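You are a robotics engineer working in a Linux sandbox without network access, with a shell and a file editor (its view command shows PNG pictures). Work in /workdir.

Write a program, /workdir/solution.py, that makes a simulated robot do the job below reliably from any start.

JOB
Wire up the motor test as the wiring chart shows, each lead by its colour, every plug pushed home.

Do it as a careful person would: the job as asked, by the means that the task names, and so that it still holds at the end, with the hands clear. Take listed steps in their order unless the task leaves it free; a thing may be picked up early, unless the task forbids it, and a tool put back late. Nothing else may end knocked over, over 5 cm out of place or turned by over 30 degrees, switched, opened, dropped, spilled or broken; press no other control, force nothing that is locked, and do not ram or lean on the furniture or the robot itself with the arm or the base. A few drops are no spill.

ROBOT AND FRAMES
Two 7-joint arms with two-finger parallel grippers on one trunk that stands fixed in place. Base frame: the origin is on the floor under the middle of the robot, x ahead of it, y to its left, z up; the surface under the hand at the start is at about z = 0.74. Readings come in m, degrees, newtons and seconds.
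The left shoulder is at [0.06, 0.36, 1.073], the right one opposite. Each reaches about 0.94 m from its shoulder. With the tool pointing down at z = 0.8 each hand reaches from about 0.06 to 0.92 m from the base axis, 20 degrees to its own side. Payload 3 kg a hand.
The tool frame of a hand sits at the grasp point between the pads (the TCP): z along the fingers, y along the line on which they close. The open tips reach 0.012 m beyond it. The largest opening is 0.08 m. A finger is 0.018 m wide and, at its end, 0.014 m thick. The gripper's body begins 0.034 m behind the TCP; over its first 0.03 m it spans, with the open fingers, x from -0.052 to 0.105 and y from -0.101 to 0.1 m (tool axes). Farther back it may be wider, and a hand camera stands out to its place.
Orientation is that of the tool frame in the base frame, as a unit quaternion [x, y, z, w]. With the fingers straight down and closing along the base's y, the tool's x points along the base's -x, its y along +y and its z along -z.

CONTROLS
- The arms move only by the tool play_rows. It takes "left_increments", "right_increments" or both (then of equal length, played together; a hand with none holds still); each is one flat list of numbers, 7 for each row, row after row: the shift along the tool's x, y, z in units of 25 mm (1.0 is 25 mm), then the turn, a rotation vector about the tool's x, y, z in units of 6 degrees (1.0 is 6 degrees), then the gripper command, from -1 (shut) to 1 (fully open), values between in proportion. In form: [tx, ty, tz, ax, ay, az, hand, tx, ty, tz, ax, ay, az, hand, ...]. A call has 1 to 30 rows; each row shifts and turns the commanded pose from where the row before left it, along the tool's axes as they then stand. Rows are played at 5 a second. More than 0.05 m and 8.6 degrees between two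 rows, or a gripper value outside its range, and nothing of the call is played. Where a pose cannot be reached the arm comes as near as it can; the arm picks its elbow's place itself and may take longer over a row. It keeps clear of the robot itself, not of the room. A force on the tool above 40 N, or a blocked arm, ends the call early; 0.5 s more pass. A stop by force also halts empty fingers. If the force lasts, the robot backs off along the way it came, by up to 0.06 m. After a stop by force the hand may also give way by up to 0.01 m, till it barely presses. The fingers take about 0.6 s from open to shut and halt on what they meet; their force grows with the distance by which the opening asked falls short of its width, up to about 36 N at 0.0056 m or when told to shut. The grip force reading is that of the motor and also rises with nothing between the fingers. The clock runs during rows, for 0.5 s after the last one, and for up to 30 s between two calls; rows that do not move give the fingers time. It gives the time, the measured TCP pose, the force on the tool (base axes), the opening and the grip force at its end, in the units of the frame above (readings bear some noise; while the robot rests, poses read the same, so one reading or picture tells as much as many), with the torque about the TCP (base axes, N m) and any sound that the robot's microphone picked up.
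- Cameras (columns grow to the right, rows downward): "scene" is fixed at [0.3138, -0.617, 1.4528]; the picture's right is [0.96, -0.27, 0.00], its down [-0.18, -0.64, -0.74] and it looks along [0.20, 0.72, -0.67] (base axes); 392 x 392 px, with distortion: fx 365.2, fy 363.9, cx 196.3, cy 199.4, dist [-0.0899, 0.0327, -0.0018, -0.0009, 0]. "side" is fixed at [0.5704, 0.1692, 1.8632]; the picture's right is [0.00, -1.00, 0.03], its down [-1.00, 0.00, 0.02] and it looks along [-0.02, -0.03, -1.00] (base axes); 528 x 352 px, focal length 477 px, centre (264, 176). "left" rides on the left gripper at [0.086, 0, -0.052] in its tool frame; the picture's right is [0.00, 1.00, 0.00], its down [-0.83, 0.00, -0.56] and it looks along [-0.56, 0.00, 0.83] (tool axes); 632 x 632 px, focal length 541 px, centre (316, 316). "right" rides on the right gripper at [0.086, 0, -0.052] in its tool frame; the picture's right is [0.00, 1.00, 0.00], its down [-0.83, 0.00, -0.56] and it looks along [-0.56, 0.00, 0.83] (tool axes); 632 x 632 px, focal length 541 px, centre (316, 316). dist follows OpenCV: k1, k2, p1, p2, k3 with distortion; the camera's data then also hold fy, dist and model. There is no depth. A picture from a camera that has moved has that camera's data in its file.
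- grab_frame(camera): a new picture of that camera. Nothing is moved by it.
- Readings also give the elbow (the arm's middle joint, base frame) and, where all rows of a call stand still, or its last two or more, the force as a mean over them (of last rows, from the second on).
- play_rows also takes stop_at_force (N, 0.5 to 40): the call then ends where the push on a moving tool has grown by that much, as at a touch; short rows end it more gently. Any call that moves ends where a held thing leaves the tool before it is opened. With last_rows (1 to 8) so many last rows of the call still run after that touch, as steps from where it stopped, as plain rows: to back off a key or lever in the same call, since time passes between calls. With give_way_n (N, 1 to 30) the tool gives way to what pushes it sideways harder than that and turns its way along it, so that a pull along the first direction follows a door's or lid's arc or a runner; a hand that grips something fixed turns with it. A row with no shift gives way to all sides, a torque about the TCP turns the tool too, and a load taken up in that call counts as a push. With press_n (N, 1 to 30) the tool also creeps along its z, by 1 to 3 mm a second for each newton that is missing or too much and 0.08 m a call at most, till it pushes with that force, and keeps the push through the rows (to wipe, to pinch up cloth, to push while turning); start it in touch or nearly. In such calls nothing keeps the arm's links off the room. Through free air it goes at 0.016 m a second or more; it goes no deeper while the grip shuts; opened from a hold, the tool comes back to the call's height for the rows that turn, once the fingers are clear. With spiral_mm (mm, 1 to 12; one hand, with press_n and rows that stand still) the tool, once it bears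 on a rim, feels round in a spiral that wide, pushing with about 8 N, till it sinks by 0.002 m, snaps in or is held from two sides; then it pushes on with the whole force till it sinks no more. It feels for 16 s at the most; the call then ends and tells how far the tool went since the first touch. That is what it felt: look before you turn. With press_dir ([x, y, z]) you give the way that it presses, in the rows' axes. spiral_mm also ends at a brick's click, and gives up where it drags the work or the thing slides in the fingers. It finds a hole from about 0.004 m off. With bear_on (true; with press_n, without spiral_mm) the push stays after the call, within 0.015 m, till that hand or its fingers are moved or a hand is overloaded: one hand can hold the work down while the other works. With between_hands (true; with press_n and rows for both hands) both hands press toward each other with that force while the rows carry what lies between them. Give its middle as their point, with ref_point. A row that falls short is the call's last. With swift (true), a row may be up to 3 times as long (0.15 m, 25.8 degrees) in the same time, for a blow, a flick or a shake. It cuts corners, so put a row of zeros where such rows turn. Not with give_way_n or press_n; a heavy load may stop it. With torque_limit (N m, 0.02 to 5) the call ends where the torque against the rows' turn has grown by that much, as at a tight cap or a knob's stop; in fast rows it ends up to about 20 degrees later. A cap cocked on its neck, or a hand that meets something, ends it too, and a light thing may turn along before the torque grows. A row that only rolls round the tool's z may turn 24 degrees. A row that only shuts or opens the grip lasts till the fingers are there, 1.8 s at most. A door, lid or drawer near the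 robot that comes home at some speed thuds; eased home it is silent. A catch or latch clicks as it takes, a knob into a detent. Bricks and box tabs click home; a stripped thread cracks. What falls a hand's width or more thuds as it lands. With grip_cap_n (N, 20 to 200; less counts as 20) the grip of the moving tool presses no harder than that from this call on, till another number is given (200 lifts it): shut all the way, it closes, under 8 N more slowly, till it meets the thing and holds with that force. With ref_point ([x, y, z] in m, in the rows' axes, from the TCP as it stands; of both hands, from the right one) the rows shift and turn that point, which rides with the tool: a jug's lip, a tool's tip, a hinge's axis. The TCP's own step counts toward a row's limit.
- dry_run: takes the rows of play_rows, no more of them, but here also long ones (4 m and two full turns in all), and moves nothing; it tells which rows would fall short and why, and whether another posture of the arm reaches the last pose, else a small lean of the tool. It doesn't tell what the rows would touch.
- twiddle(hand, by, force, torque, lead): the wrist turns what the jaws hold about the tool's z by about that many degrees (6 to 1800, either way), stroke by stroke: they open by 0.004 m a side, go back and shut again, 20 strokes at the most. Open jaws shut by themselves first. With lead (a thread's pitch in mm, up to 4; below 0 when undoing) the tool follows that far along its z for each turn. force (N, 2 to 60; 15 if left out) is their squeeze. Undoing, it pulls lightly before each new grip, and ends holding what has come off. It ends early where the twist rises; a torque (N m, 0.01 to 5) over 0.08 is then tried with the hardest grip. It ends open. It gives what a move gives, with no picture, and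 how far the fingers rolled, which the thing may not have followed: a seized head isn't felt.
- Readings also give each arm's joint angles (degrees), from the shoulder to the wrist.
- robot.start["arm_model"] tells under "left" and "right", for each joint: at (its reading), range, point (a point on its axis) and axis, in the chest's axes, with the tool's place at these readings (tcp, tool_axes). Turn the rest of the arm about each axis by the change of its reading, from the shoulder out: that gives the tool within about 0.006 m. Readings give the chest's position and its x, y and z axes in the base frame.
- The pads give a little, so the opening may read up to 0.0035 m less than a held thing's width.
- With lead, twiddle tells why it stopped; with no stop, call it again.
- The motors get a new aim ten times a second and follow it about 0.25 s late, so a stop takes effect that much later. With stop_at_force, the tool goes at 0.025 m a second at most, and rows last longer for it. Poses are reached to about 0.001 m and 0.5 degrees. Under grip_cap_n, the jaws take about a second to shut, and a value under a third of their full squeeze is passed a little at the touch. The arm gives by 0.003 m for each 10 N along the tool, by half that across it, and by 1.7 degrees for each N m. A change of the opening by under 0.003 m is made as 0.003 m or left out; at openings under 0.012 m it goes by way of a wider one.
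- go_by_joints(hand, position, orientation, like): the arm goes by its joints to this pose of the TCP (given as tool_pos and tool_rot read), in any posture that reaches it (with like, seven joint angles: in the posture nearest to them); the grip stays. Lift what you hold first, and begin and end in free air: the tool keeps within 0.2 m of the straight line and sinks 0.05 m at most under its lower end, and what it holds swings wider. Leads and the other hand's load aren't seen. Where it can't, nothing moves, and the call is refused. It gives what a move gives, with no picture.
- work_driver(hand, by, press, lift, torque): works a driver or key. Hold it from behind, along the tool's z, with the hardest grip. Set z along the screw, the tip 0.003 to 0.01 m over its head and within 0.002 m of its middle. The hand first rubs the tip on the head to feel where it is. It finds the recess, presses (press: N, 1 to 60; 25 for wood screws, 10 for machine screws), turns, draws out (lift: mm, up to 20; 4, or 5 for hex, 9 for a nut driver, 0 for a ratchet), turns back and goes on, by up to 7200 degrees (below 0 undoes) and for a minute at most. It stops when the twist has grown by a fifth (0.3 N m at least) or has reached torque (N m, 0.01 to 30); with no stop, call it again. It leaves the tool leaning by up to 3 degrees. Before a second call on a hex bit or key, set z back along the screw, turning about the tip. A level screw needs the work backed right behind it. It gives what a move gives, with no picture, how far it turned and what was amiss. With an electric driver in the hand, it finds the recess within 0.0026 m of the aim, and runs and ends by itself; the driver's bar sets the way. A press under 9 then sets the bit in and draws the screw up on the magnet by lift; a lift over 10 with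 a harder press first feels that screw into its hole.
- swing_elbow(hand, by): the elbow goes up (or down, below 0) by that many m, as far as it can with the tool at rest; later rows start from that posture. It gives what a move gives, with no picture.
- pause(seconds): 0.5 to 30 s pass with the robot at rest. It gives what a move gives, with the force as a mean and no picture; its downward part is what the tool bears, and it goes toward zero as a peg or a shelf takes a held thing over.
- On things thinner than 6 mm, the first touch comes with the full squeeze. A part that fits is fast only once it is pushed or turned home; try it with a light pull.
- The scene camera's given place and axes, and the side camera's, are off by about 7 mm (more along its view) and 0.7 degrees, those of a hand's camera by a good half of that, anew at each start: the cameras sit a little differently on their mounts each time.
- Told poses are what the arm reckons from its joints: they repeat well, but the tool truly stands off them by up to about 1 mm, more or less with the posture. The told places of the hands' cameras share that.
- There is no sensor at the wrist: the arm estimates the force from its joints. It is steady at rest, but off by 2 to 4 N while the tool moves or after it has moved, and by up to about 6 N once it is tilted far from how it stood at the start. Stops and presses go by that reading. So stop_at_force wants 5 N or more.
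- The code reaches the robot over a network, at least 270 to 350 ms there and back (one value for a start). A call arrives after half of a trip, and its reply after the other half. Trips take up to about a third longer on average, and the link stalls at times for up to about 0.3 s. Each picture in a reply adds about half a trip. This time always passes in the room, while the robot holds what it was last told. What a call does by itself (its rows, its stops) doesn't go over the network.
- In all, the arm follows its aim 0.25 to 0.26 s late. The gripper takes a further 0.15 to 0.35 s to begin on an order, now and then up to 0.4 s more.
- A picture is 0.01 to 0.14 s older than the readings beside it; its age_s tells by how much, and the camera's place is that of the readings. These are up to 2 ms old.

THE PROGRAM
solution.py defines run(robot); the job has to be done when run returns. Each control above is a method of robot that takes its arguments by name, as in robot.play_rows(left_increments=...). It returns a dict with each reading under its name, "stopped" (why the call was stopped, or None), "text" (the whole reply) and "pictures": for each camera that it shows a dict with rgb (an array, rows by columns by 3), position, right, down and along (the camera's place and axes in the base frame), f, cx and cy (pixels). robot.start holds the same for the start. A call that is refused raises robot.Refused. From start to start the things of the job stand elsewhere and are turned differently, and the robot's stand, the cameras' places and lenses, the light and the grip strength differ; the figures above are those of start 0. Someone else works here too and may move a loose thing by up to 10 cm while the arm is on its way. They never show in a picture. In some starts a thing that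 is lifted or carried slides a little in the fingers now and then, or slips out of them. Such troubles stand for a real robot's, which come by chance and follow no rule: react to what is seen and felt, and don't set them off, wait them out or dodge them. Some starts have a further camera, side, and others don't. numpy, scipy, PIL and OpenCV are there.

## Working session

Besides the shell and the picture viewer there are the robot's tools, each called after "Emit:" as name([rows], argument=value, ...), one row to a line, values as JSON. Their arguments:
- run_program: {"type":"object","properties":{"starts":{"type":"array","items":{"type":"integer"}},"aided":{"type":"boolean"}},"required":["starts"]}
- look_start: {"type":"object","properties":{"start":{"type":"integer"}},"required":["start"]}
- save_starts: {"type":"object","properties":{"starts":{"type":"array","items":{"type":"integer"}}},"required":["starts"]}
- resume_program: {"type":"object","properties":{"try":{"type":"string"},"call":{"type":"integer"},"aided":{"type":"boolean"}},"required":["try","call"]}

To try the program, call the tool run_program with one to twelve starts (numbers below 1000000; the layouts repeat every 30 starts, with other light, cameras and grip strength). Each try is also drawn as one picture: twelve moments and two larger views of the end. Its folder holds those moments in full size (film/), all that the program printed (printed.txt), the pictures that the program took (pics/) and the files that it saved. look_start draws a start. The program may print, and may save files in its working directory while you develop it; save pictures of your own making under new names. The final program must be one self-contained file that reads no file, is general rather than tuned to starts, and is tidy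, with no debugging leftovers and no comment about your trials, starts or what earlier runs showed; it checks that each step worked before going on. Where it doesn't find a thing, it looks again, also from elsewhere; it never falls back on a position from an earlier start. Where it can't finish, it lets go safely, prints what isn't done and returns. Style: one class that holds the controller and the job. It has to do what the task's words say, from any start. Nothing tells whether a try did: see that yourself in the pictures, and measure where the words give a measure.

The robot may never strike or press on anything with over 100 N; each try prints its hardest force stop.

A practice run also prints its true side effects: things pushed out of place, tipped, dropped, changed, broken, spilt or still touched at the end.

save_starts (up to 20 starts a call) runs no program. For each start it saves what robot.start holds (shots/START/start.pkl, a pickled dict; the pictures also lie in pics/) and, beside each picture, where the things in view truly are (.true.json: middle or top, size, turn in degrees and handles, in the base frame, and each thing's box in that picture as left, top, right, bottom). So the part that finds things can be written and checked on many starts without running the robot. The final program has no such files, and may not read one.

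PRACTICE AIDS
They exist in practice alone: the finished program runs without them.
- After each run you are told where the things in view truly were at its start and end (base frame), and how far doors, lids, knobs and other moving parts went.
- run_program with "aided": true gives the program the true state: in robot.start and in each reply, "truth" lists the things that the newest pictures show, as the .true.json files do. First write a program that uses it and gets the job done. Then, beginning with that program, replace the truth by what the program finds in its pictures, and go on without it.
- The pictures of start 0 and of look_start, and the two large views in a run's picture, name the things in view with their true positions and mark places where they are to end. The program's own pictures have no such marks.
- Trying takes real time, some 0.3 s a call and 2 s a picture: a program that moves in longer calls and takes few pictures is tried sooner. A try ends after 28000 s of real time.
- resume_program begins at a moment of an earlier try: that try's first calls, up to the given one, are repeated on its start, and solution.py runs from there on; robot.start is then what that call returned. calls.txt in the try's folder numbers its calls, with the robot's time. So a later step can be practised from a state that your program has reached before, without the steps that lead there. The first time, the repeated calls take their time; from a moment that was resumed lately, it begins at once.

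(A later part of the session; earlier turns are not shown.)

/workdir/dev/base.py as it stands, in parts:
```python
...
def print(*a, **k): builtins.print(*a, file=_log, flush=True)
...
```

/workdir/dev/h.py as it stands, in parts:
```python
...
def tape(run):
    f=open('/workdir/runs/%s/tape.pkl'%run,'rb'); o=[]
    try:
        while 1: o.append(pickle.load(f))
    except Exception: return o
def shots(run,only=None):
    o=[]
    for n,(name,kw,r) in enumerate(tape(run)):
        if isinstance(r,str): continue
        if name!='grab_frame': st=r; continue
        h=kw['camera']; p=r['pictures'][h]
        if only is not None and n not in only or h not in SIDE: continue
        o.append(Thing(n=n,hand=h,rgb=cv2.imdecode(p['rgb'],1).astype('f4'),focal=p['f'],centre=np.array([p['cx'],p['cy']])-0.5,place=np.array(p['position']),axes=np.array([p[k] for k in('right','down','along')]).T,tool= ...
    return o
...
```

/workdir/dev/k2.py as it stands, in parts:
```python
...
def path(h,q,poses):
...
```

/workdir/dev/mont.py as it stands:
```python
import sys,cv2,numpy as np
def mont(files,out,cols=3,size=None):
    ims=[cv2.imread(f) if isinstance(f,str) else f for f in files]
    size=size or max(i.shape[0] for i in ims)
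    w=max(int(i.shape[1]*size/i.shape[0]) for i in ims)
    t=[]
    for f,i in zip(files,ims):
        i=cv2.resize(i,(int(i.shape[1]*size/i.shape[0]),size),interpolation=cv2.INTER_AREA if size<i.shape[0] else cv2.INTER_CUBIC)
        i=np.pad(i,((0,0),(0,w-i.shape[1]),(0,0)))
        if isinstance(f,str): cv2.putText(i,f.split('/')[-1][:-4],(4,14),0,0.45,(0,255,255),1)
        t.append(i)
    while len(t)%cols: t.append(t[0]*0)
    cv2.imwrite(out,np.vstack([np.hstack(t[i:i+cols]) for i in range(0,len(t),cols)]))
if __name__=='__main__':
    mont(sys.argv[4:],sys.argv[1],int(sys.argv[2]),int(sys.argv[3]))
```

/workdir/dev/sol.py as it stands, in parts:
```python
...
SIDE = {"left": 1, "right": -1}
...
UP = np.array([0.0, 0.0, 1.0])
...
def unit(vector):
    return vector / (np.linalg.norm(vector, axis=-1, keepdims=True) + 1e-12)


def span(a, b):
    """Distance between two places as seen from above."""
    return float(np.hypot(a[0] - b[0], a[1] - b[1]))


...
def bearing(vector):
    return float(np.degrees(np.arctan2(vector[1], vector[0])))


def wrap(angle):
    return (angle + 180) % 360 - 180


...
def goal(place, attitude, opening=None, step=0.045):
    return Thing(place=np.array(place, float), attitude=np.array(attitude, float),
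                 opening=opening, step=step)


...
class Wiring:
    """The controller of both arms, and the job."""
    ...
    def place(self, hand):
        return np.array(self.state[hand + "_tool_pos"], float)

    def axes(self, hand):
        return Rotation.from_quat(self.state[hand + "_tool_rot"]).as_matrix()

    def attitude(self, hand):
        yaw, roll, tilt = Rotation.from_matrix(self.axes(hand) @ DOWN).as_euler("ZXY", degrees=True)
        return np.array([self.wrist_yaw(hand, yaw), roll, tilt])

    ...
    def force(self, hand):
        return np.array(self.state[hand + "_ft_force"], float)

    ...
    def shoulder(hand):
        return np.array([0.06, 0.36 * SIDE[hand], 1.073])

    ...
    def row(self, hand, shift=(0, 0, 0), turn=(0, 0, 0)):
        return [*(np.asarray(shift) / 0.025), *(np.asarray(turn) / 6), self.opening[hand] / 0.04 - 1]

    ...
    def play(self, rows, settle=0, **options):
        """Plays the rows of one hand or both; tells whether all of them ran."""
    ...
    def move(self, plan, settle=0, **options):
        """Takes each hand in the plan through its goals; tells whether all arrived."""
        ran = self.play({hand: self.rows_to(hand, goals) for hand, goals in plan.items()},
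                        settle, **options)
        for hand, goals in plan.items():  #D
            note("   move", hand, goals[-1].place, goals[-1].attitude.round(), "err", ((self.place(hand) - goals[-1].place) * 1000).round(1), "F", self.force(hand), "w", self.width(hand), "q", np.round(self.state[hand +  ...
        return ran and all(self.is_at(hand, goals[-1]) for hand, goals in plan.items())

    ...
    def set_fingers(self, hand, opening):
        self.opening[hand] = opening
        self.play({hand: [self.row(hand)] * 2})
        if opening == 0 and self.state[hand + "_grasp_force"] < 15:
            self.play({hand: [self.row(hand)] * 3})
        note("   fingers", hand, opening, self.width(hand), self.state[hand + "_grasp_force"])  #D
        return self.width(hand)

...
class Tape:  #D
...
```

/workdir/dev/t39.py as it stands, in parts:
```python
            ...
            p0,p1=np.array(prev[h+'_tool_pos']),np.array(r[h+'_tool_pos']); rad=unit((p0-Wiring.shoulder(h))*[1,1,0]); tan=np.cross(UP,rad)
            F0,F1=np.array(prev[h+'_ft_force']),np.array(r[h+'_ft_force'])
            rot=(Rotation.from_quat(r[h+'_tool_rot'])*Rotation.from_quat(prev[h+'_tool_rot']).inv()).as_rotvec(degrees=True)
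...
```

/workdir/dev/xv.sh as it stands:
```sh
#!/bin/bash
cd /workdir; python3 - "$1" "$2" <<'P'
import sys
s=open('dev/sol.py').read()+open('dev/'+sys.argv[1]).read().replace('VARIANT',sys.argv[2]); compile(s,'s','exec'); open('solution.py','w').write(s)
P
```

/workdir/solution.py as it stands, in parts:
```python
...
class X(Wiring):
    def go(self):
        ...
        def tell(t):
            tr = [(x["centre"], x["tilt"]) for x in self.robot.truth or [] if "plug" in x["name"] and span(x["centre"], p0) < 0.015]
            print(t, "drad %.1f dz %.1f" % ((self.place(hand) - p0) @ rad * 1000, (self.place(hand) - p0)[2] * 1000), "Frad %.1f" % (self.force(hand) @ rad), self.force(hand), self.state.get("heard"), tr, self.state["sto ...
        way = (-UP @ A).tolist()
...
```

```bash
cd /workdir/dev; cat > t40.py <<'E'
from h import *
import glob,collections
C=collections.Counter()
for run in sorted(glob.glob('/workdir/runs/02[245]_start*')):
    run=os.path.basename(run); T=[t for t in tape(run)]; prev=None
    for n,(name,kw,r) in enumerate(T):
        if isinstance(r,str) or name=='grab_frame': continue
        if kw.get('press_n',0)>20:
            h=[k for k in kw if 'incr' in k][0].split('_')[0]
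            p0,p1=np.array(prev[h+'_tool_pos']),np.array(r[h+'_tool_pos']); rad=unit((p0-Wiring.shoulder(h))*[1,1,0])
            f=lambda q:[(x['centre'],x['tilt']) for x in q.get('truth') or [] if 'plug' in x['name'] and span(x['centre'],p0)<0.012]
            a,b=f(prev),f(r); ok='snap' in str(r.get('heard'))
            if a and b:
                C[(ok,'before',a[0][1])]+=1; C[(ok,'after',b[0][1])]+=1
                A=Rotation.from_quat(prev[h+'_tool_rot']).as_matrix()
                if not ok or kw['press_n']==30: print(run,n,h[0],kw['press_n'],ok,a[0],b[0],'grip',r[h+'_grasp_force'],'F',r[h+'_ft_force'],'relyaw %d'%wrap(bearing(A[:,0])-bearing(rad)),'reach %.2f'%span(p0,Wiring.shoulder(h)))
        prev=r
print(sorted(C.items()))
E
python3 t40.py
```

```text
022_start11 257 l 26 False ([0.633, -0.094, 0.789], 2) ([0.633, -0.094, 0.787], 3) grip 29.2 F [-11.6, 8.8, 26.2] relyaw 113 reach 0.73
022_start11 263 l 30 True ([0.633, -0.093, 0.788], 1) ([0.633, -0.093, 0.783], 0) grip 28.8 F [-8.2, 5.0, 28.1] relyaw 113 reach 0.73
022_start2 39 l 26 False ([0.587, 0.014, 0.792], 2) ([0.587, 0.014, 0.788], 4) grip 40.1 F [-10.9, 5.2, 25.8] relyaw 53 reach 0.63
022_start2 45 l 30 True ([0.586, 0.014, 0.788], 0) ([0.586, 0.013, 0.783], 1) grip 40.3 F [-10.6, 8.6, 29.1] relyaw 53 reach 0.63
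022_start4 77 l 26 False ([0.564, -0.081, 0.81], 1) ([0.565, -0.081, 0.805], 4) grip 29.1 F [-4.5, 5.0, 24.6] relyaw 41 reach 0.67
022_start4 83 l 30 True ([0.564, -0.08, 0.806], 1) ([0.564, -0.081, 0.801], 2) grip 29.1 F [-8.5, 6.7, 29.0] relyaw 41 reach 0.67
022_start4 219 l 26 False ([0.73, 0.254, 0.828], 1) ([0.731, 0.254, 0.826], 4) grip 28.8 F [-7.4, 2.2, 25.5] relyaw 7 reach 0.68
022_start4 225 l 30 True ([0.729, 0.255, 0.826], 0) ([0.73, 0.254, 0.821], 2) grip 29.0 F [-11.0, 1.7, 29.4] relyaw 7 reach 0.68
022_start4 364 l 26 False ([0.734, 0.09, 0.807], 1) ([0.735, 0.09, 0.805], 4) grip 28.4 F [-8.4, 3.2, 25.4] relyaw 8 reach 0.73
022_start4 370 l 30 True ([0.733, 0.091, 0.806], 1) ([0.734, 0.091, 0.801], 2) grip 28.9 F [-9.0, 1.6, 28.9] relyaw 8 reach 0.72
022_start6 312 l 26 False ([0.64, 0.238, 0.828], 0) ([0.641, 0.237, 0.824], 3) grip 35.0 F [-6.6, 1.5, 26.2] relyaw 13 reach 0.59
022_start6 318 l 30 True ([0.64, 0.238, 0.824], 1) ([0.641, 0.237, 0.821], 2) grip 34.8 F [-6.8, 2.6, 29.1] relyaw 12 reach 0.59
024_start12 210 l 26 False ([0.687, 0.199, 0.827], 1) ([0.688, 0.199, 0.825], 4) grip 28.7 F [-3.8, 2.0, 24.7] relyaw 12 reach 0.65
024_start12 216 l 30 True ([0.687, 0.199, 0.826], 1) ([0.688, 0.199, 0.821], 2) grip 29.3 F [-5.9, 6.2, 28.4] relyaw 13 reach 0.64
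024_start13 62 r 26 False ([0.565, -0.193, 0.808], 1) ([0.567, -0.193, 0.803], 3) grip 27.9 F [-7.0, 0.4, 23.1] relyaw -18 reach 0.53
024_start13 68 r 30 True ([0.566, -0.194, 0.803], 1) ([0.566, -0.194, 0.801], 1) grip 28.4 F [-8.4, 0.9, 26.9] relyaw -17 reach 0.53
024_start13 454 r 26 False ([0.757, -0.053, 0.807], 0) ([0.758, -0.053, 0.805], 3) grip 27.4 F [-12.0, -3.0, 24.8] relyaw -23 reach 0.76
024_start13 460 r 30 True ([0.757, -0.053, 0.806], 0) ([0.758, -0.053, 0.801], 2) grip 27.7 F [-11.0, -3.4, 27.7] relyaw -23 reach 0.76
024_start14 197 r 26 False ([0.592, 0.145, 0.79], 1) ([0.593, 0.146, 0.787], 4) grip 32.1 F [-9.0, -7.7, 26.4] relyaw -23 reach 0.73
024_start14 203 r 30 True ([0.592, 0.145, 0.788], 0) ([0.592, 0.145, 0.783], 2) grip 31.7 F [-5.1, -9.1, 29.2] relyaw -23 reach 0.73
024_start14 721 l 26 False ([0.57, -0.053, 0.791], 0) ([0.571, -0.054, 0.764], 0) grip 31.5 F [-6.6, 4.5, 25.9] relyaw 114 reach 0.66
024_start3 398 r 26 False ([0.684, -0.188, 0.81], 3) ([0.685, -0.188, 0.807], 5) grip 40.1 F [-10.5, -4.1, 26.1] relyaw -12 reach 0.65
024_start3 404 r 30 True ([0.682, -0.188, 0.808], 1) ([0.683, -0.188, 0.801], 1) grip 40.2 F [-11.5, -6.0, 29.5] relyaw -12 reach 0.64
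024_start8 314 l 26 False ([0.633, 0.13, 0.83], 0) ([0.634, 0.13, 0.825], 4) grip 43.2 F [-8.4, 3.2, 25.8] relyaw 23 reach 0.62
024_start8 320 l 30 True ([0.633, 0.13, 0.826], 1) ([0.633, 0.13, 0.821], 1) grip 42.8 F [-8.6, -1.1, 28.8] relyaw 22 reach 0.61
025_start14 185 r 26 False ([0.532, 0.148, 0.789], 1) ([0.533, 0.148, 0.785], 1) grip 31.8 F [-8.6, -8.7, 24.3] relyaw -62 reach 0.69
025_start14 191 r 30 True ([0.532, 0.148, 0.785], 1) ([0.533, 0.148, 0.785], 2) grip 32.0 F [-8.2, -10.3, 26.1] relyaw -62 reach 0.69
025_start14 197 r 30 False ([0.532, 0.148, 0.786], 1) ([0.533, 0.148, 0.783], 1) grip 32.1 F [-9.7, -12.4, 29.5] relyaw -61 reach 0.69
025_start14 229 r 26 False ([0.594, 0.146, 0.792], 4) ([0.594, 0.146, 0.789], 6) grip 32.2 F [-8.0, -7.0, 26.8] relyaw -23 reach 0.74
025_start14 235 r 30 True ([0.592, 0.145, 0.79], 1) ([0.593, 0.145, 0.783], 2) grip 31.7 F [-9.0, -8.7, 29.2] relyaw -23 reach 0.73
025_start17 408 l 26 False ([0.665, 0.1, 0.808], 0) ([0.666, 0.1, 0.804], 3) grip 44.8 F [-9.9, 7.9, 26.0] relyaw 23 reach 0.66
025_start17 414 l 30 True ([0.665, 0.1, 0.803], 1) ([0.665, 0.1, 0.801], 1) grip 44.8 F [-11.7, 5.3, 30.1] relyaw 23 reach 0.66
025_start18 407 r 26 False ([0.671, -0.134, 0.808], 1) ([0.673, -0.134, 0.806], 5) grip 32.7 F [-8.9, -3.6, 26.2] relyaw -18 reach 0.65
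025_start18 413 r 30 True ([0.671, -0.134, 0.807], 0) ([0.672, -0.134, 0.801], 2) grip 33.2 F [-10.3, -5.6, 29.5] relyaw -17 reach 0.65
025_start19 209 l 26 False ([0.684, 0.306, 0.831], 0) ([0.685, 0.306, 0.826], 4) grip 30.3 F [-8.7, 0.4, 27.0] relyaw 8 reach 0.63
025_start19 215 l 30 False ([0.684, 0.306, 0.826], 2) ([0.685, 0.306, 0.825], 4) grip 29.5 F [-9.1, 2.9, 28.9] relyaw 8 reach 0.62
025_start19 221 l 30 True ([0.685, 0.306, 0.825], 2) ([0.685, 0.306, 0.821], 3) grip 29.4 F [-11.5, 3.1, 29.1] relyaw 8 reach 0.62
025_start20 313 l 26 False ([0.734, 0.239, 0.827], 1) ([0.735, 0.239, 0.825], 4) grip 24.8 F [-8.1, -0.6, 24.7] relyaw 7 reach 0.68
025_start20 319 l 30 False ([0.734, 0.239, 0.825], 1) ([0.735, 0.239, 0.825], 4) grip 25.2 F [-8.1, 1.8, 29.6] relyaw 7 reach 0.68
025_start20 325 l 30 False ([0.735, 0.239, 0.825], 2) ([0.735, 0.239, 0.825], 4) grip 24.9 F [-10.6, 2.2, 29.9] relyaw 7 reach 0.68
025_start20 331 l 30 False ([0.735, 0.239, 0.825], 2) ([0.735, 0.239, 0.825], 4) grip 25.2 F [-11.0, 0.3, 29.5] relyaw 7 reach 0.68
025_start20 370 l 26 False ([0.754, 0.146, 0.807], 0) ([0.755, 0.146, 0.805], 4) grip 24.6 F [-8.1, 1.0, 25.3] relyaw 7 reach 0.73
025_start20 376 l 30 True ([0.754, 0.146, 0.806], 0) ([0.755, 0.145, 0.801], 2) grip 25.3 F [-6.6, 3.0, 28.3] relyaw 8 reach 0.73
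025_start20 450 r 26 False ([0.74, -0.031, 0.808], 0) ([0.741, -0.031, 0.805], 3) grip 25.5 F [-10.0, -4.8, 24.9] relyaw -25 reach 0.76
025_start20 456 r 30 False ([0.74, -0.03, 0.806], 2) ([0.741, -0.03, 0.805], 4) grip 24.6 F [-12.3, -7.3, 28.6] relyaw -25 reach 0.76
025_start20 462 r 30 True ([0.74, -0.03, 0.806], 1) ([0.74, -0.03, 0.801], 2) grip 24.7 F [-10.4, -7.6, 29.8] relyaw -25 reach 0.76
025_start22 196 l 26 False ([0.61, 0.299, 0.789], 2) ([0.611, 0.299, 0.788], 4) grip 28.8 F [-4.1, 2.4, 25.2] relyaw 27 reach 0.55
025_start22 202 l 30 True ([0.61, 0.299, 0.789], 1) ([0.61, 0.299, 0.783], 2) grip 29.3 F [-4.7, 3.8, 24.6] relyaw 28 reach 0.55
025_start22 440 r 26 False ([0.686, -0.035, 0.808], 2) ([0.687, -0.035, 0.807], 5) grip 29.1 F [-7.5, -2.6, 25.8] relyaw -27 reach 0.71
025_start22 446 r 30 True ([0.685, -0.036, 0.807], 0) ([0.686, -0.036, 0.801], 2) grip 29.6 F [-10.9, -2.8, 28.5] relyaw -27 reach 0.70
[((False, 'after', 0), 1), ((False, 'after', 1), 2), ((False, 'after', 3), 6), ((False, 'after', 4), 16), ((False, 'after', 5), 3), ((False, 'after', 6), 1), ((False, 'before', 0), 8), ((False, 'before', 1), 11), ((False, 'before', 2), 8), ((False, 'before', 3), 1), ((False, 'before', 4), 1), ((True, 'after', 0), 43), ((True, 'after', 1), 115), ((True, 'after', 2), 53), ((True, 'after', 3), 8), ((True, 'before', 0), 58), ((True, 'before', 1), 127), ((True, 'before', 2), 29), ((True, 'before', 3), 4), ((True, 'before', 4), 1)]
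```

```bash
cd /workdir; cat > dev/x2.py <<'E'
class X(Wiring):
    def go(self):
        hand = min(SIDE, key=lambda h: self.place(h)[2]); self.opening[hand] = 0
        p0 = self.place(hand); rad = unit((p0 - self.shoulder(hand)) * [1, 1, 0]); A = self.axes(hand); att = self.attitude(hand)
        def tell(t):
            tr = [(x["centre"], x["tilt"]) for x in self.robot.truth or [] if "plug" in x["name"] and span(x["centre"], p0) < 0.015]
            print(t, "drad %.1f dz %.1f" % ((self.place(hand) - p0) @ rad * 1000, (self.place(hand) - p0)[2] * 1000), "Frad %.1f" % (self.force(hand) @ rad), self.force(hand), self.state.get("heard"), tr, self.state["stopped"])
        self.play({hand: [self.row(hand, 0.012 * UP @ A)]}); tell("up")
        self.move({hand: [goal(p0 - 0.0014 * rad + UP * 0.003, att, step=0.005)]}); tell("over")
        self.play({hand: [self.row(hand, -0.006 * UP @ A)] * 2}, 1); tell("in")
        for k, push in VARIANT:
            way = (unit(-UP - k * rad) @ A).tolist()
            self.play({hand: [self.row(hand)] * 8}, press_n=push, press_dir=way); tell("press %s %s" % (k, push))
            self.play({hand: [self.row(hand)] * 4}, press_n=4, press_dir=way); tell("relax")
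def run(robot):
    X(Tape(robot)).go()
E
dev/xv.sh x2.py '((0,12),(0.15,12),(0.3,12),(0,18),(0.15,18),(0.3,18),(0.2,26))'
```

```text
(no output)
```

Emit:
resume_program(try="025_start20", call=311, aided=true)

```text
start 20: the program ran to its end; ended at 726 s after 17 calls; force stops 0; side effects: mt red lead b is still touched; picture: runs/029_start20/film.png
truly, at the start (base frame, m): red lead middle [0.699, 0.45, 0.742]; red plug middle [0.569, 0.481, 0.746], turned -95.0 degrees; red plug middle [0.565, 0.441, 0.746], turned -95.0 degrees; yellow lead middle [0.635, -0.182, 0.742]; yellow plug middle [0.498, -0.181, 0.746], turned -65.0 degrees; yellow plug middle [0.515, -0.217, 0.746], turned -65.0 degrees; blue lead middle [0.598, 0.39, 0.742]; blue plug middle [0.468, 0.422, 0.746], turned -95.0 degrees; blue plug middle [0.464, 0.382, 0.746], turned -95.0 degrees; black lead middle [0.751, -0.129, 0.743]; black plug middle [0.622, -0.091, 0.746], turned -98.0 degrees; black plug middle [0.617, -0.131, 0.746], turned -98.0 degrees; green lead middle [0.803, 0.397, 0.742]; green plug middle [0.672, 0.424, 0.746], turned -96.0 degrees; green plug middle [0.67, 0.384, 0.746], turned -93.0 degrees; purple lead middle [0.625, -0.128, 0.742]
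truly, at the end (base frame, m): red lead middle [0.659, 0.314, 0.791]; red plug middle [0.685, 0.501, 0.746], turned 2.0 degrees; red plug middle [0.734, 0.239, 0.821], turned 95.0 degrees; yellow lead middle [0.636, -0.181, 0.742]; yellow plug middle [0.5, -0.178, 0.746], turned -64.0 degrees; yellow plug middle [0.515, -0.217, 0.746], turned -65.0 degrees; blue lead middle [0.655, 0.041, 0.814]; blue plug middle [0.739, 0.025, 0.801], turned 79.0 degrees; blue plug middle [0.649, 0.107, 0.783], turned 171.0 degrees; black lead middle [0.644, 0.336, 0.795]; black plug middle [0.74, 0.309, 0.821], turned 29.0 degrees; black plug middle [0.652, 0.297, 0.783], turned 110.0 degrees; green lead middle [0.517, 0.01, 0.784]; green plug middle [0.567, -0.035, 0.801], turned 66.0 degrees; green plug middle [0.589, 0.108, 0.783], turned 119.0 degrees; purple lead middle [0.575, 0.156, 0.803]
up drad -0.9 dz 2.5 Frad 1.4 [ 1.2 -1.3  0. ] None [([0.735, 0.239, 0.838], 1)] None
over drad -0.7 dz 3.6 Frad 1.5 [ 1.3 -1.2  0.1] None [([0.735, 0.239, 0.839], 1)] None
in drad -0.6 dz -1.0 Frad -2.5 [-2.7 -1.1 11.9] None [([0.735, 0.239, 0.834], 2)] None
press 0 12 drad -0.6 dz -1.0 Frad -2.4 [-2.6 -1.1 11.9] None [([0.735, 0.239, 0.834], 2)] None
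relax drad -1.1 dz -3.5 Frad -0.2 [-0.6 -2.3  3.1] None [([0.735, 0.239, 0.831], 2)] None
press 0.15 12 drad -1.4 dz -8.8 Frad -0.9 [-1.  -0.6 11.6] None [([0.734, 0.239, 0.826], 2)] None
relax drad -1.5 dz -8.8 Frad 3.4 [ 3.2 -1.5  2.8] None [([0.734, 0.239, 0.826], 2)] None
press 0.3 12 drad -1.6 dz -9.1 Frad 1.9 [ 1.8 -0.7 12. ] None [([0.734, 0.239, 0.826], 2)] None
relax drad -1.5 dz -9.1 Frad 2.7 [ 2.5 -1.3  3.7] None [([0.734, 0.239, 0.826], 2)] None
press 0 18 drad -1.3 dz -13.8 Frad -5.1 [-5.5 -1.7 19. ] snap [([0.734, 0.239, 0.821], 2)] None
relax drad -1.3 dz -13.7 Frad 3.2 [ 2.6 -3.4  2.9] None [([0.734, 0.239, 0.821], 2)] None
press 0.15 18 drad -1.5 dz -13.8 Frad -0.6 [-0.9 -1.8 17.1] None [([0.734, 0.239, 0.821], 2)] None
relax drad -1.4 dz -13.8 Frad 3.4 [ 3.  -2.8  3.1] None [([0.734, 0.239, 0.821], 2)] None
press 0.3 18 drad -1.8 dz -13.9 Frad 1.8 [ 1.5 -1.8 19.1] None [([0.734, 0.239, 0.821], 1)] None
relax drad -1.6 dz -13.8 Frad 0.7 [ 0.4 -1.7  2.8] None [([0.734, 0.239, 0.821], 2)] None
press 0.2 26 drad -1.8 dz -14.0 Frad -3.5 [-3.6 -0.5 27.1] None [([0.734, 0.239, 0.821], 1)] None
relax drad -1.7 dz -13.9 Frad 2.9 [ 2.7 -1.4  3.2] None [([0.734, 0.239, 0.821], 1)] None
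```

```bash
cd /workdir && wc -l src/* && cat src/a_head.py src/b_motion.py
```

```text
  166 src/a_head.py
  190 src/b_motion.py
  484 src/c_vision.py
  697 src/d_job.py
   45 src/z_dev.py
 1582 total
"""Wires up the motor test as its wiring chart shows.

The hand cameras find the boxes, the leads and the chart. Each plug is picked off the table across
its barrel, turned in the air till it points along the fingers (the other hand holds its pin
meanwhile), aimed at its socket by sight and touch, and pressed home.

Lengths are in metres, angles in degrees. A hand's attitude is (yaw, roll, tilt) from "fingers down,
camera toward the robot". A plug is placed by the middle of its barrel's front face and by its axis,
which points to the tip of the pin.
"""
from itertools import combinations, product
from types import SimpleNamespace as Thing

import cv2
import numpy as np
from scipy.optimize import least_squares, minimize
from scipy.spatial import cKDTree
from scipy.spatial.transform import Rotation

SIDE = {"left": 1, "right": -1}
OTHER = {"left": "right", "right": "left"}
UP = np.array([0.0, 0.0, 1.0])
DOWN = np.diag([-1.0, 1.0, -1.0])
CAMERA_PLACE = np.array([0.0864, 0.0, -0.052])
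CAMERA_AXIS = np.array([-0.5627, 0.0, 0.8267])
TABLE = 0.74
WORKTOP = (0.2, 0.88, -0.7, 0.75)
RADIUS, BARREL, PIN = 0.006, 0.028, 0.014
LYING = TABLE + RADIUS
BITE = 0.0092           # how far beyond the TCP a barrel is taken from the table
PROUD = 0.021           # how far beyond the TCP a barrel's face stands for plugging
HANG = 0.47             # from the TCP down to the tip of a lead's other plug
REACH = 0.785           # from the shoulder, with the fingers down
TURNING_HEIGHT = 1.03

# Spots on a plug's outline: how far ahead of the barrel's face, the radius there, the angle round
# the axis, and the way that the edge faces (0 sideways, 1 ahead, -1 back).
OUTLINE = {
    "sides": [(-length, RADIUS, side * 90, 0) for side in (-1, 1) for length in np.linspace(0.001, 0.026, 12)],
    "face": [(0, RADIUS, side * angle, 1) for side in (-1, 1) for angle in range(24, 70, 7)],
    "back": [(-BARREL, 0.0058, side * angle, -1) for side in (-1, 1) for angle in (44, 52, 60, 68)],
    "pin": [(length, min(0.00183, 0.001 + 0.3 * (PIN - length)), side * 90, 0)
            for side in (-1, 1) for length in np.linspace(0.0005, 0.0135, 14)],
    "tip": [(PIN, 0.0009, angle, 1) for angle in (-45, -20, 1, 20, 45)]}
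SPOTS = np.concatenate(list(OUTLINE.values()))
PARTS = np.array([part for part, spots in OUTLINE.items() for _ in spots])
ON_PIN = SPOTS[:, 0] > 0

# Colours as chroma, (r - g, g - b) / (r + g + b), once the table is balanced to WOOD_RGB.
WOOD_RGB = np.array([1.25, 1.0, 0.675])
WOOD = np.array([0.082, 0.108])
LEADS = {"black": (0.02, 0.03), "red": (0.47, 0.045), "yellow": (0.105, 0.295),
         "blue": (-0.125, -0.215), "green": (-0.29, 0.245), "purple": (0.17, -0.21)}
# Paints of the boxes: chroma, and brightness as a share of the table's.
PAINTS = {"blue": (-0.13, -0.22, 0.6), "cream": (0.02, 0.07, 1.6), "black": (0.02, 0.03, 0.3),
          "brown": (0.17, 0.05, 0.5), "grey": (-0.015, 0.0, 0.95), "white": (0.015, 0.04, 1.7),
          "red": (0.47, 0.02, 0.8), "brass": (0.11, 0.24, 1.1), "wood": (*WOOD, 0.9)}
# Boxes in their own axes, x away from the reader. Areas are (x0, x1, y0, y1).
METER = dict(top=0.791, body=(-0.022, 0.1, -0.051, 0.051), humps=[],
             marks=[("white", (0.037, 0.097, -0.043, 0.043))],
             sockets={"NEG": (0, 0.028, "black"), "POS": (0, -0.028, "red")})
BOXES = {
    "supply": dict(top=0.811, paint="blue", body=(-0.025, 0.101, -0.069, 0.069),
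                   humps=[(0.827, (0.045, 0.073, -0.052, -0.024))],
                   marks=[("black", (0.047, 0.071, -0.049, -0.027))],
                   sockets={"NEG": (0, 0.035, "black"), "POS": (0, -0.035, "red")}),
    "switch": dict(top=0.791, paint="cream", body=(-0.025, 0.082, -0.044, 0.044),
                   humps=[(0.805, (0.036, 0.06, -0.016, 0.016))],
                   marks=[("black", (0.039, 0.057, -0.013, 0.013)),
                          ("red", (0.042, 0.057, -0.001, 0.01))],
                   sockets={"IN": (0, 0.024, "brass"), "OUT": (0, -0.024, "brass")}),
    "ammeter": dict(METER, paint="black"),
    "voltmeter": dict(METER, paint="brown"),
    "stand": dict(top=0.773, paint="grey", body=(-0.054, 0.064, -0.121, 0.121), marks=[],
                  humps=[(0.825, (-0.02, 0.031, -0.06, 0.045))],
                  sockets={"A": (0.03, 0.095, "brass"), "B": (0.03, -0.095, "brass"),
                           "C": (-0.03, 0.095, "brass"), "D": (-0.03, -0.095, "brass")}),
}
GROUNDS = sorted({TABLE, *(box["top"] for box in BOXES.values())})
BACK_ROW = ["supply NEG", "supply POS", "switch IN", "switch OUT", "ammeter NEG", "ammeter POS"]


class Setback(Exception):
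    """A step did not work."""


class Slid(Setback):
    """A held plug is not where it was thought to be."""


def unit(vector):
    return vector / (np.linalg.norm(vector, axis=-1, keepdims=True) + 1e-12)


def span(a, b):
    """Distance between two places as seen from above."""
    return float(np.hypot(a[0] - b[0], a[1] - b[1]))


def heading(angle):
    return np.array([np.cos(np.radians(angle)), np.sin(np.radians(angle)), 0.0])


def bearing(vector):
    return float(np.degrees(np.arctan2(vector[1], vector[0])))


def wrap(angle):
    return (angle + 180) % 360 - 180


def turned(yaw, roll=0.0, tilt=0.0):
    return Rotation.from_euler("ZXY", [yaw, roll, tilt], degrees=True).as_matrix()


def tool_axes(attitude):
    return turned(*attitude) @ DOWN


def goal(place, attitude, opening=None, step=0.045):
    return Thing(place=np.array(place, float), attitude=np.array(attitude, float),
                 opening=opening, step=step)


def lattice(xs, ys, z=0.0):
    x, y = np.meshgrid(xs, ys, indexing="ij")
    return np.stack([x, y, np.full(x.shape, z)], -1)


def within(points, area):
    x, y = points[..., 0], points[..., 1]
    return (x > area[0]) & (x < area[1]) & (y > area[2]) & (y < area[3])


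def pixels(view, points):
    local = (points - view.place) @ view.axes
    return local[..., :2] / np.maximum(local[..., 2:], 1e-3) * view.focal + view.centre


def on_plane(view, pixel, point, normal=UP):
    ray = view.axes @ np.append((np.asarray(pixel) - view.centre) / view.focal, 1.0)
    return view.place + ray * ((point - view.place) @ normal) / (ray @ normal)


def sample(image, where):
    """The image's values at pixel places of any shape; zero outside."""
    flat = np.asarray(where, "f4").reshape(-1, 2)
    padded = np.pad(flat, ((0, -len(flat) % 1024), (0, 0))).reshape(-1, 1024, 2)
    values = cv2.remap(image, padded, None, cv2.INTER_LINEAR)
    return values.reshape((-1,) + image.shape[2:])[:len(flat)].reshape(
        np.shape(where)[:-1] + image.shape[2:])


def blur(image, sigma):
    return cv2.GaussianBlur(np.asarray(image, "f4"), (0, 0), sigma)


def peaks(score, count, apart):
    """Indices of the highest separate maxima."""
    score = score.copy()
    for _ in range(count):
        i, j = np.unravel_index(score.argmax(), score.shape)
        yield i, j
        score[max(i - apart, 0):i + apart, max(j - apart, 0):j + apart] = -np.inf


class Wiring:
    """The controller of both arms, and the job."""

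    def __init__(self, robot):
        self.robot = robot
        self.state = robot.start
        self.opening = {hand: self.width(hand) for hand in SIDE}
        self.cameras = {}
        self.boxes = {}
        self.chart = {}
        self.overview = []
        self.surveyed = False
        self.doubted = set()
        self.home = {}
        self.held = {}
        self.laid = {}
        self.cables = {}
        self.clutter = np.zeros((0, 3))
        self.used_spots = {colour: [] for colour in LEADS}
        self.misses = []
        self.tip_error = dict.fromkeys(SIDE, 0.002)
        self.stuck = set()

    # ------------------------------------------------------------------ moving

    def place(self, hand):
        return np.array(self.state[hand + "_tool_pos"], float)

    def axes(self, hand):
        return Rotation.from_quat(self.state[hand + "_tool_rot"]).as_matrix()

    def attitude(self, hand):
        yaw, roll, tilt = Rotation.from_matrix(self.axes(hand) @ DOWN).as_euler("ZXY", degrees=True)
        return np.array([self.wrist_yaw(hand, yaw), roll, tilt])

    def width(self, hand):
        return self.state[hand + "_opening"]

    def force(self, hand):
        return np.array(self.state[hand + "_ft_force"], float)

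    @staticmethod
    def wrist_yaw(hand, yaw):
        """The same yaw, counted the way round that the wrist can turn."""
        return SIDE[hand] * ((SIDE[hand] * yaw + 237.5) % 360 - 237.5)

    @staticmethod
    def shoulder(hand):
        return np.array([0.06, 0.36 * SIDE[hand], 1.073])

    def yaw_range(self, hand, place):
        """The inward yaws that the wrist allows with the fingers down."""
        swing = -SIDE[hand] * bearing(place - self.shoulder(hand))
        return max(-192 - swing, -232), min(102 - swing, 117)

    def reaches(self, hand, place, yaw=None):
        low, high = self.yaw_range(hand, place)
        return (0.31 < span(place, self.shoulder(hand)) < REACH
                and (yaw is None or low <= SIDE[hand] * self.wrist_yaw(hand, yaw) <= high))

    def row(self, hand, shift=(0, 0, 0), turn=(0, 0, 0)):
        return [*(np.asarray(shift) / 0.025), *(np.asarray(turn) / 6), self.opening[hand] / 0.04 - 1]

    def rows_to(self, hand, goals):
        place, attitude, axes, rows = self.place(hand), self.attitude(hand), self.axes(hand), []
        for target in goals:
            if target.opening is not None:
                self.opening[hand] = target.opening
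            shift, turn = target.place - place, target.attitude - attitude
            angle = np.hypot(turn[0], turn[2]) + abs(turn[1])
            count = max(1, int(np.ceil(max(np.linalg.norm(shift) / target.step, angle / 8.3))))
            for k in range(1, count + 1):
                new = tool_axes(attitude + turn * k / count)
                rows.append(self.row(hand, axes.T @ shift / count,
                                     Rotation.from_matrix(axes.T @ new).as_rotvec(degrees=True)))
                axes = new
            place, attitude = target.place, target.attitude
        return rows

    def play(self, rows, settle=0, **options):
        """Plays the rows of one hand or both; tells whether all of them ran."""
        count = max(len(some) for some in rows.values()) + settle
        rows = {hand: some + [self.row(hand)] * (count - len(some)) for hand, some in rows.items()}
        for first in range(0, count, 30):
            flat = {hand + "_increments": [float(v) for row in some[first:first + 30] for v in row]
                    for hand, some in rows.items()}
            try:
                self.state = self.robot.play_rows(**flat, **options)
            except self.robot.Refused as refusal:
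                raise Setback(f"a move was refused: {refusal}") from None
            if self.state["stopped"]:
                note("STOP", self.state["stopped"][:260])  #D
                return False
        return True

    def move(self, plan, settle=0, **options):
        """Takes each hand in the plan through its goals; tells whether all arrived."""
        ran = self.play({hand: self.rows_to(hand, goals) for hand, goals in plan.items()},
                        settle, **options)
        for hand, goals in plan.items():  #D
            note("   move", hand, goals[-1].place, goals[-1].attitude.round(), "err", ((self.place(hand) - goals[-1].place) * 1000).round(1), "F", self.force(hand), "w", self.width(hand), "q", np.round(self.state[hand + "_joint angles"]).astype(int))  #D
        return ran and all(self.is_at(hand, goals[-1]) for hand, goals in plan.items())

    def is_at(self, hand, target):
        return (np.linalg.norm(self.place(hand) - target.place) < 0.012
                and np.abs(self.attitude(hand) - target.attitude).max() < 3)

    def must_move(self, plan, settle=0):
        if not self.move(plan, settle):
            raise Setback("an arm did not get where it was sent")

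    def set_fingers(self, hand, opening):
        self.opening[hand] = opening
        self.play({hand: [self.row(hand)] * 2})
        if opening == 0 and self.state[hand + "_grasp_force"] < 15:
            self.play({hand: [self.row(hand)] * 3})
        note("   fingers", hand, opening, self.width(hand), self.state[hand + "_grasp_force"])  #D
        return self.width(hand)

    def aloft(self, hand, target, height=0.97):
        """Goals that take a hand up, over and down to the target."""
        here, goals = self.place(hand), []
        if span(here, target.place) > 0.03 or np.abs(self.attitude(hand) - target.attitude).max() > 15:
            if here[2] < height - 0.02:
                goals.append(goal([*here[:2], height], self.attitude(hand)))
            if target.place[2] < height:
                goals.append(goal([*target.place[:2], height], target.attitude, target.opening))
        return goals + [target]

    @staticmethod
    def parking(hand):
        """Where a hand waits, out of the other one's way and turned so that it can help."""
        return goal([0.42, 0.48 * SIDE[hand], 1.1], (-90 * SIDE[hand], 0, 0))

    def twists(self, hand, target):
        """Whether rows to this goal would roll the upper arm far from its posture with the elbow up."""
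        return (abs(self.state[hand + "_joint angles"][2]) > 22
                or abs(target.attitude[0] - self.attitude(hand)[0]) > 60)

    def swing_to(self, hand, target):
        """Goes by the joints to a goal in free air, into the posture with the elbow up."""
        swing = -SIDE[hand] * bearing(target.place - self.shoulder(hand))
        try:
            self.state = self.robot.go_by_joints(
                hand=hand, position=target.place.tolist(),
                orientation=Rotation.from_matrix(tool_axes(target.attitude)).as_quat().tolist(),
                like=[swing, 0, 0, 130, 0, 50, float(swing + SIDE[hand] * target.attitude[0])])
            note("   swing", hand, target.place, target.attitude.round(), np.round(self.state[hand + "_joint angles"]).astype(int), self.state["stopped"])  #D
        except self.robot.Refused as refusal:
            note("SWING REFUSED", hand, target.place, target.attitude, refusal)  #D
            return False
        return self.is_at(hand, target)

    def untwist(self, hand):
        """Lifts a hand and brings it into an easy posture."""
        self.rise(hand, 0.97)
        easy = goal(self.place(hand), (35 * SIDE[hand], 0, 0))
        if self.twists(hand, easy):
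            self.swing_to(hand, easy)

    def rise(self, hand, height):
        here = self.place(hand)
        if here[2] < height - 0.02:
            self.move({hand: [goal([*here[:2], height], self.attitude(hand), step=0.03)]})

    def send(self, hand, target, by_joints=False):
        """Sends a hand through free air to a goal; tells whether it arrived."""
        for stuck in (False, True):
            if stuck or by_joints or self.twists(hand, target):
                self.rise(hand, 0.97)
                self.swing_to(hand, goal([*target.place[:2], max(target.place[2], 0.97)], target.attitude))
            if (self.is_at(hand, target) and target.opening is None) or self.move({hand: self.aloft(hand, target)}):
                return True
        return False

    def visit(self, hand, target):
        """Sends one hand out of the way and the other to a goal; tells whether that one arrived."""
        parking = self.parking(OTHER[hand])
        self.send(OTHER[hand], parking, not self.is_at(OTHER[hand], parking))
        return self.send(hand, target)

    def clear_hands(self):
        for hand in sorted(SIDE, key=lambda hand: -SIDE[hand] * self.place(hand)[1]):
            self.send(hand, goal(self.parking(hand).place, (0, 0, 0)))

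    @staticmethod
    def viewpoint(point, distance, yaw=0.0, tilt=22.0, opening=0.044):
        axes = tool_axes((yaw, 0, tilt))
        return goal(point - axes @ (CAMERA_AXIS * distance + CAMERA_PLACE), (yaw, 0, tilt), opening)
```

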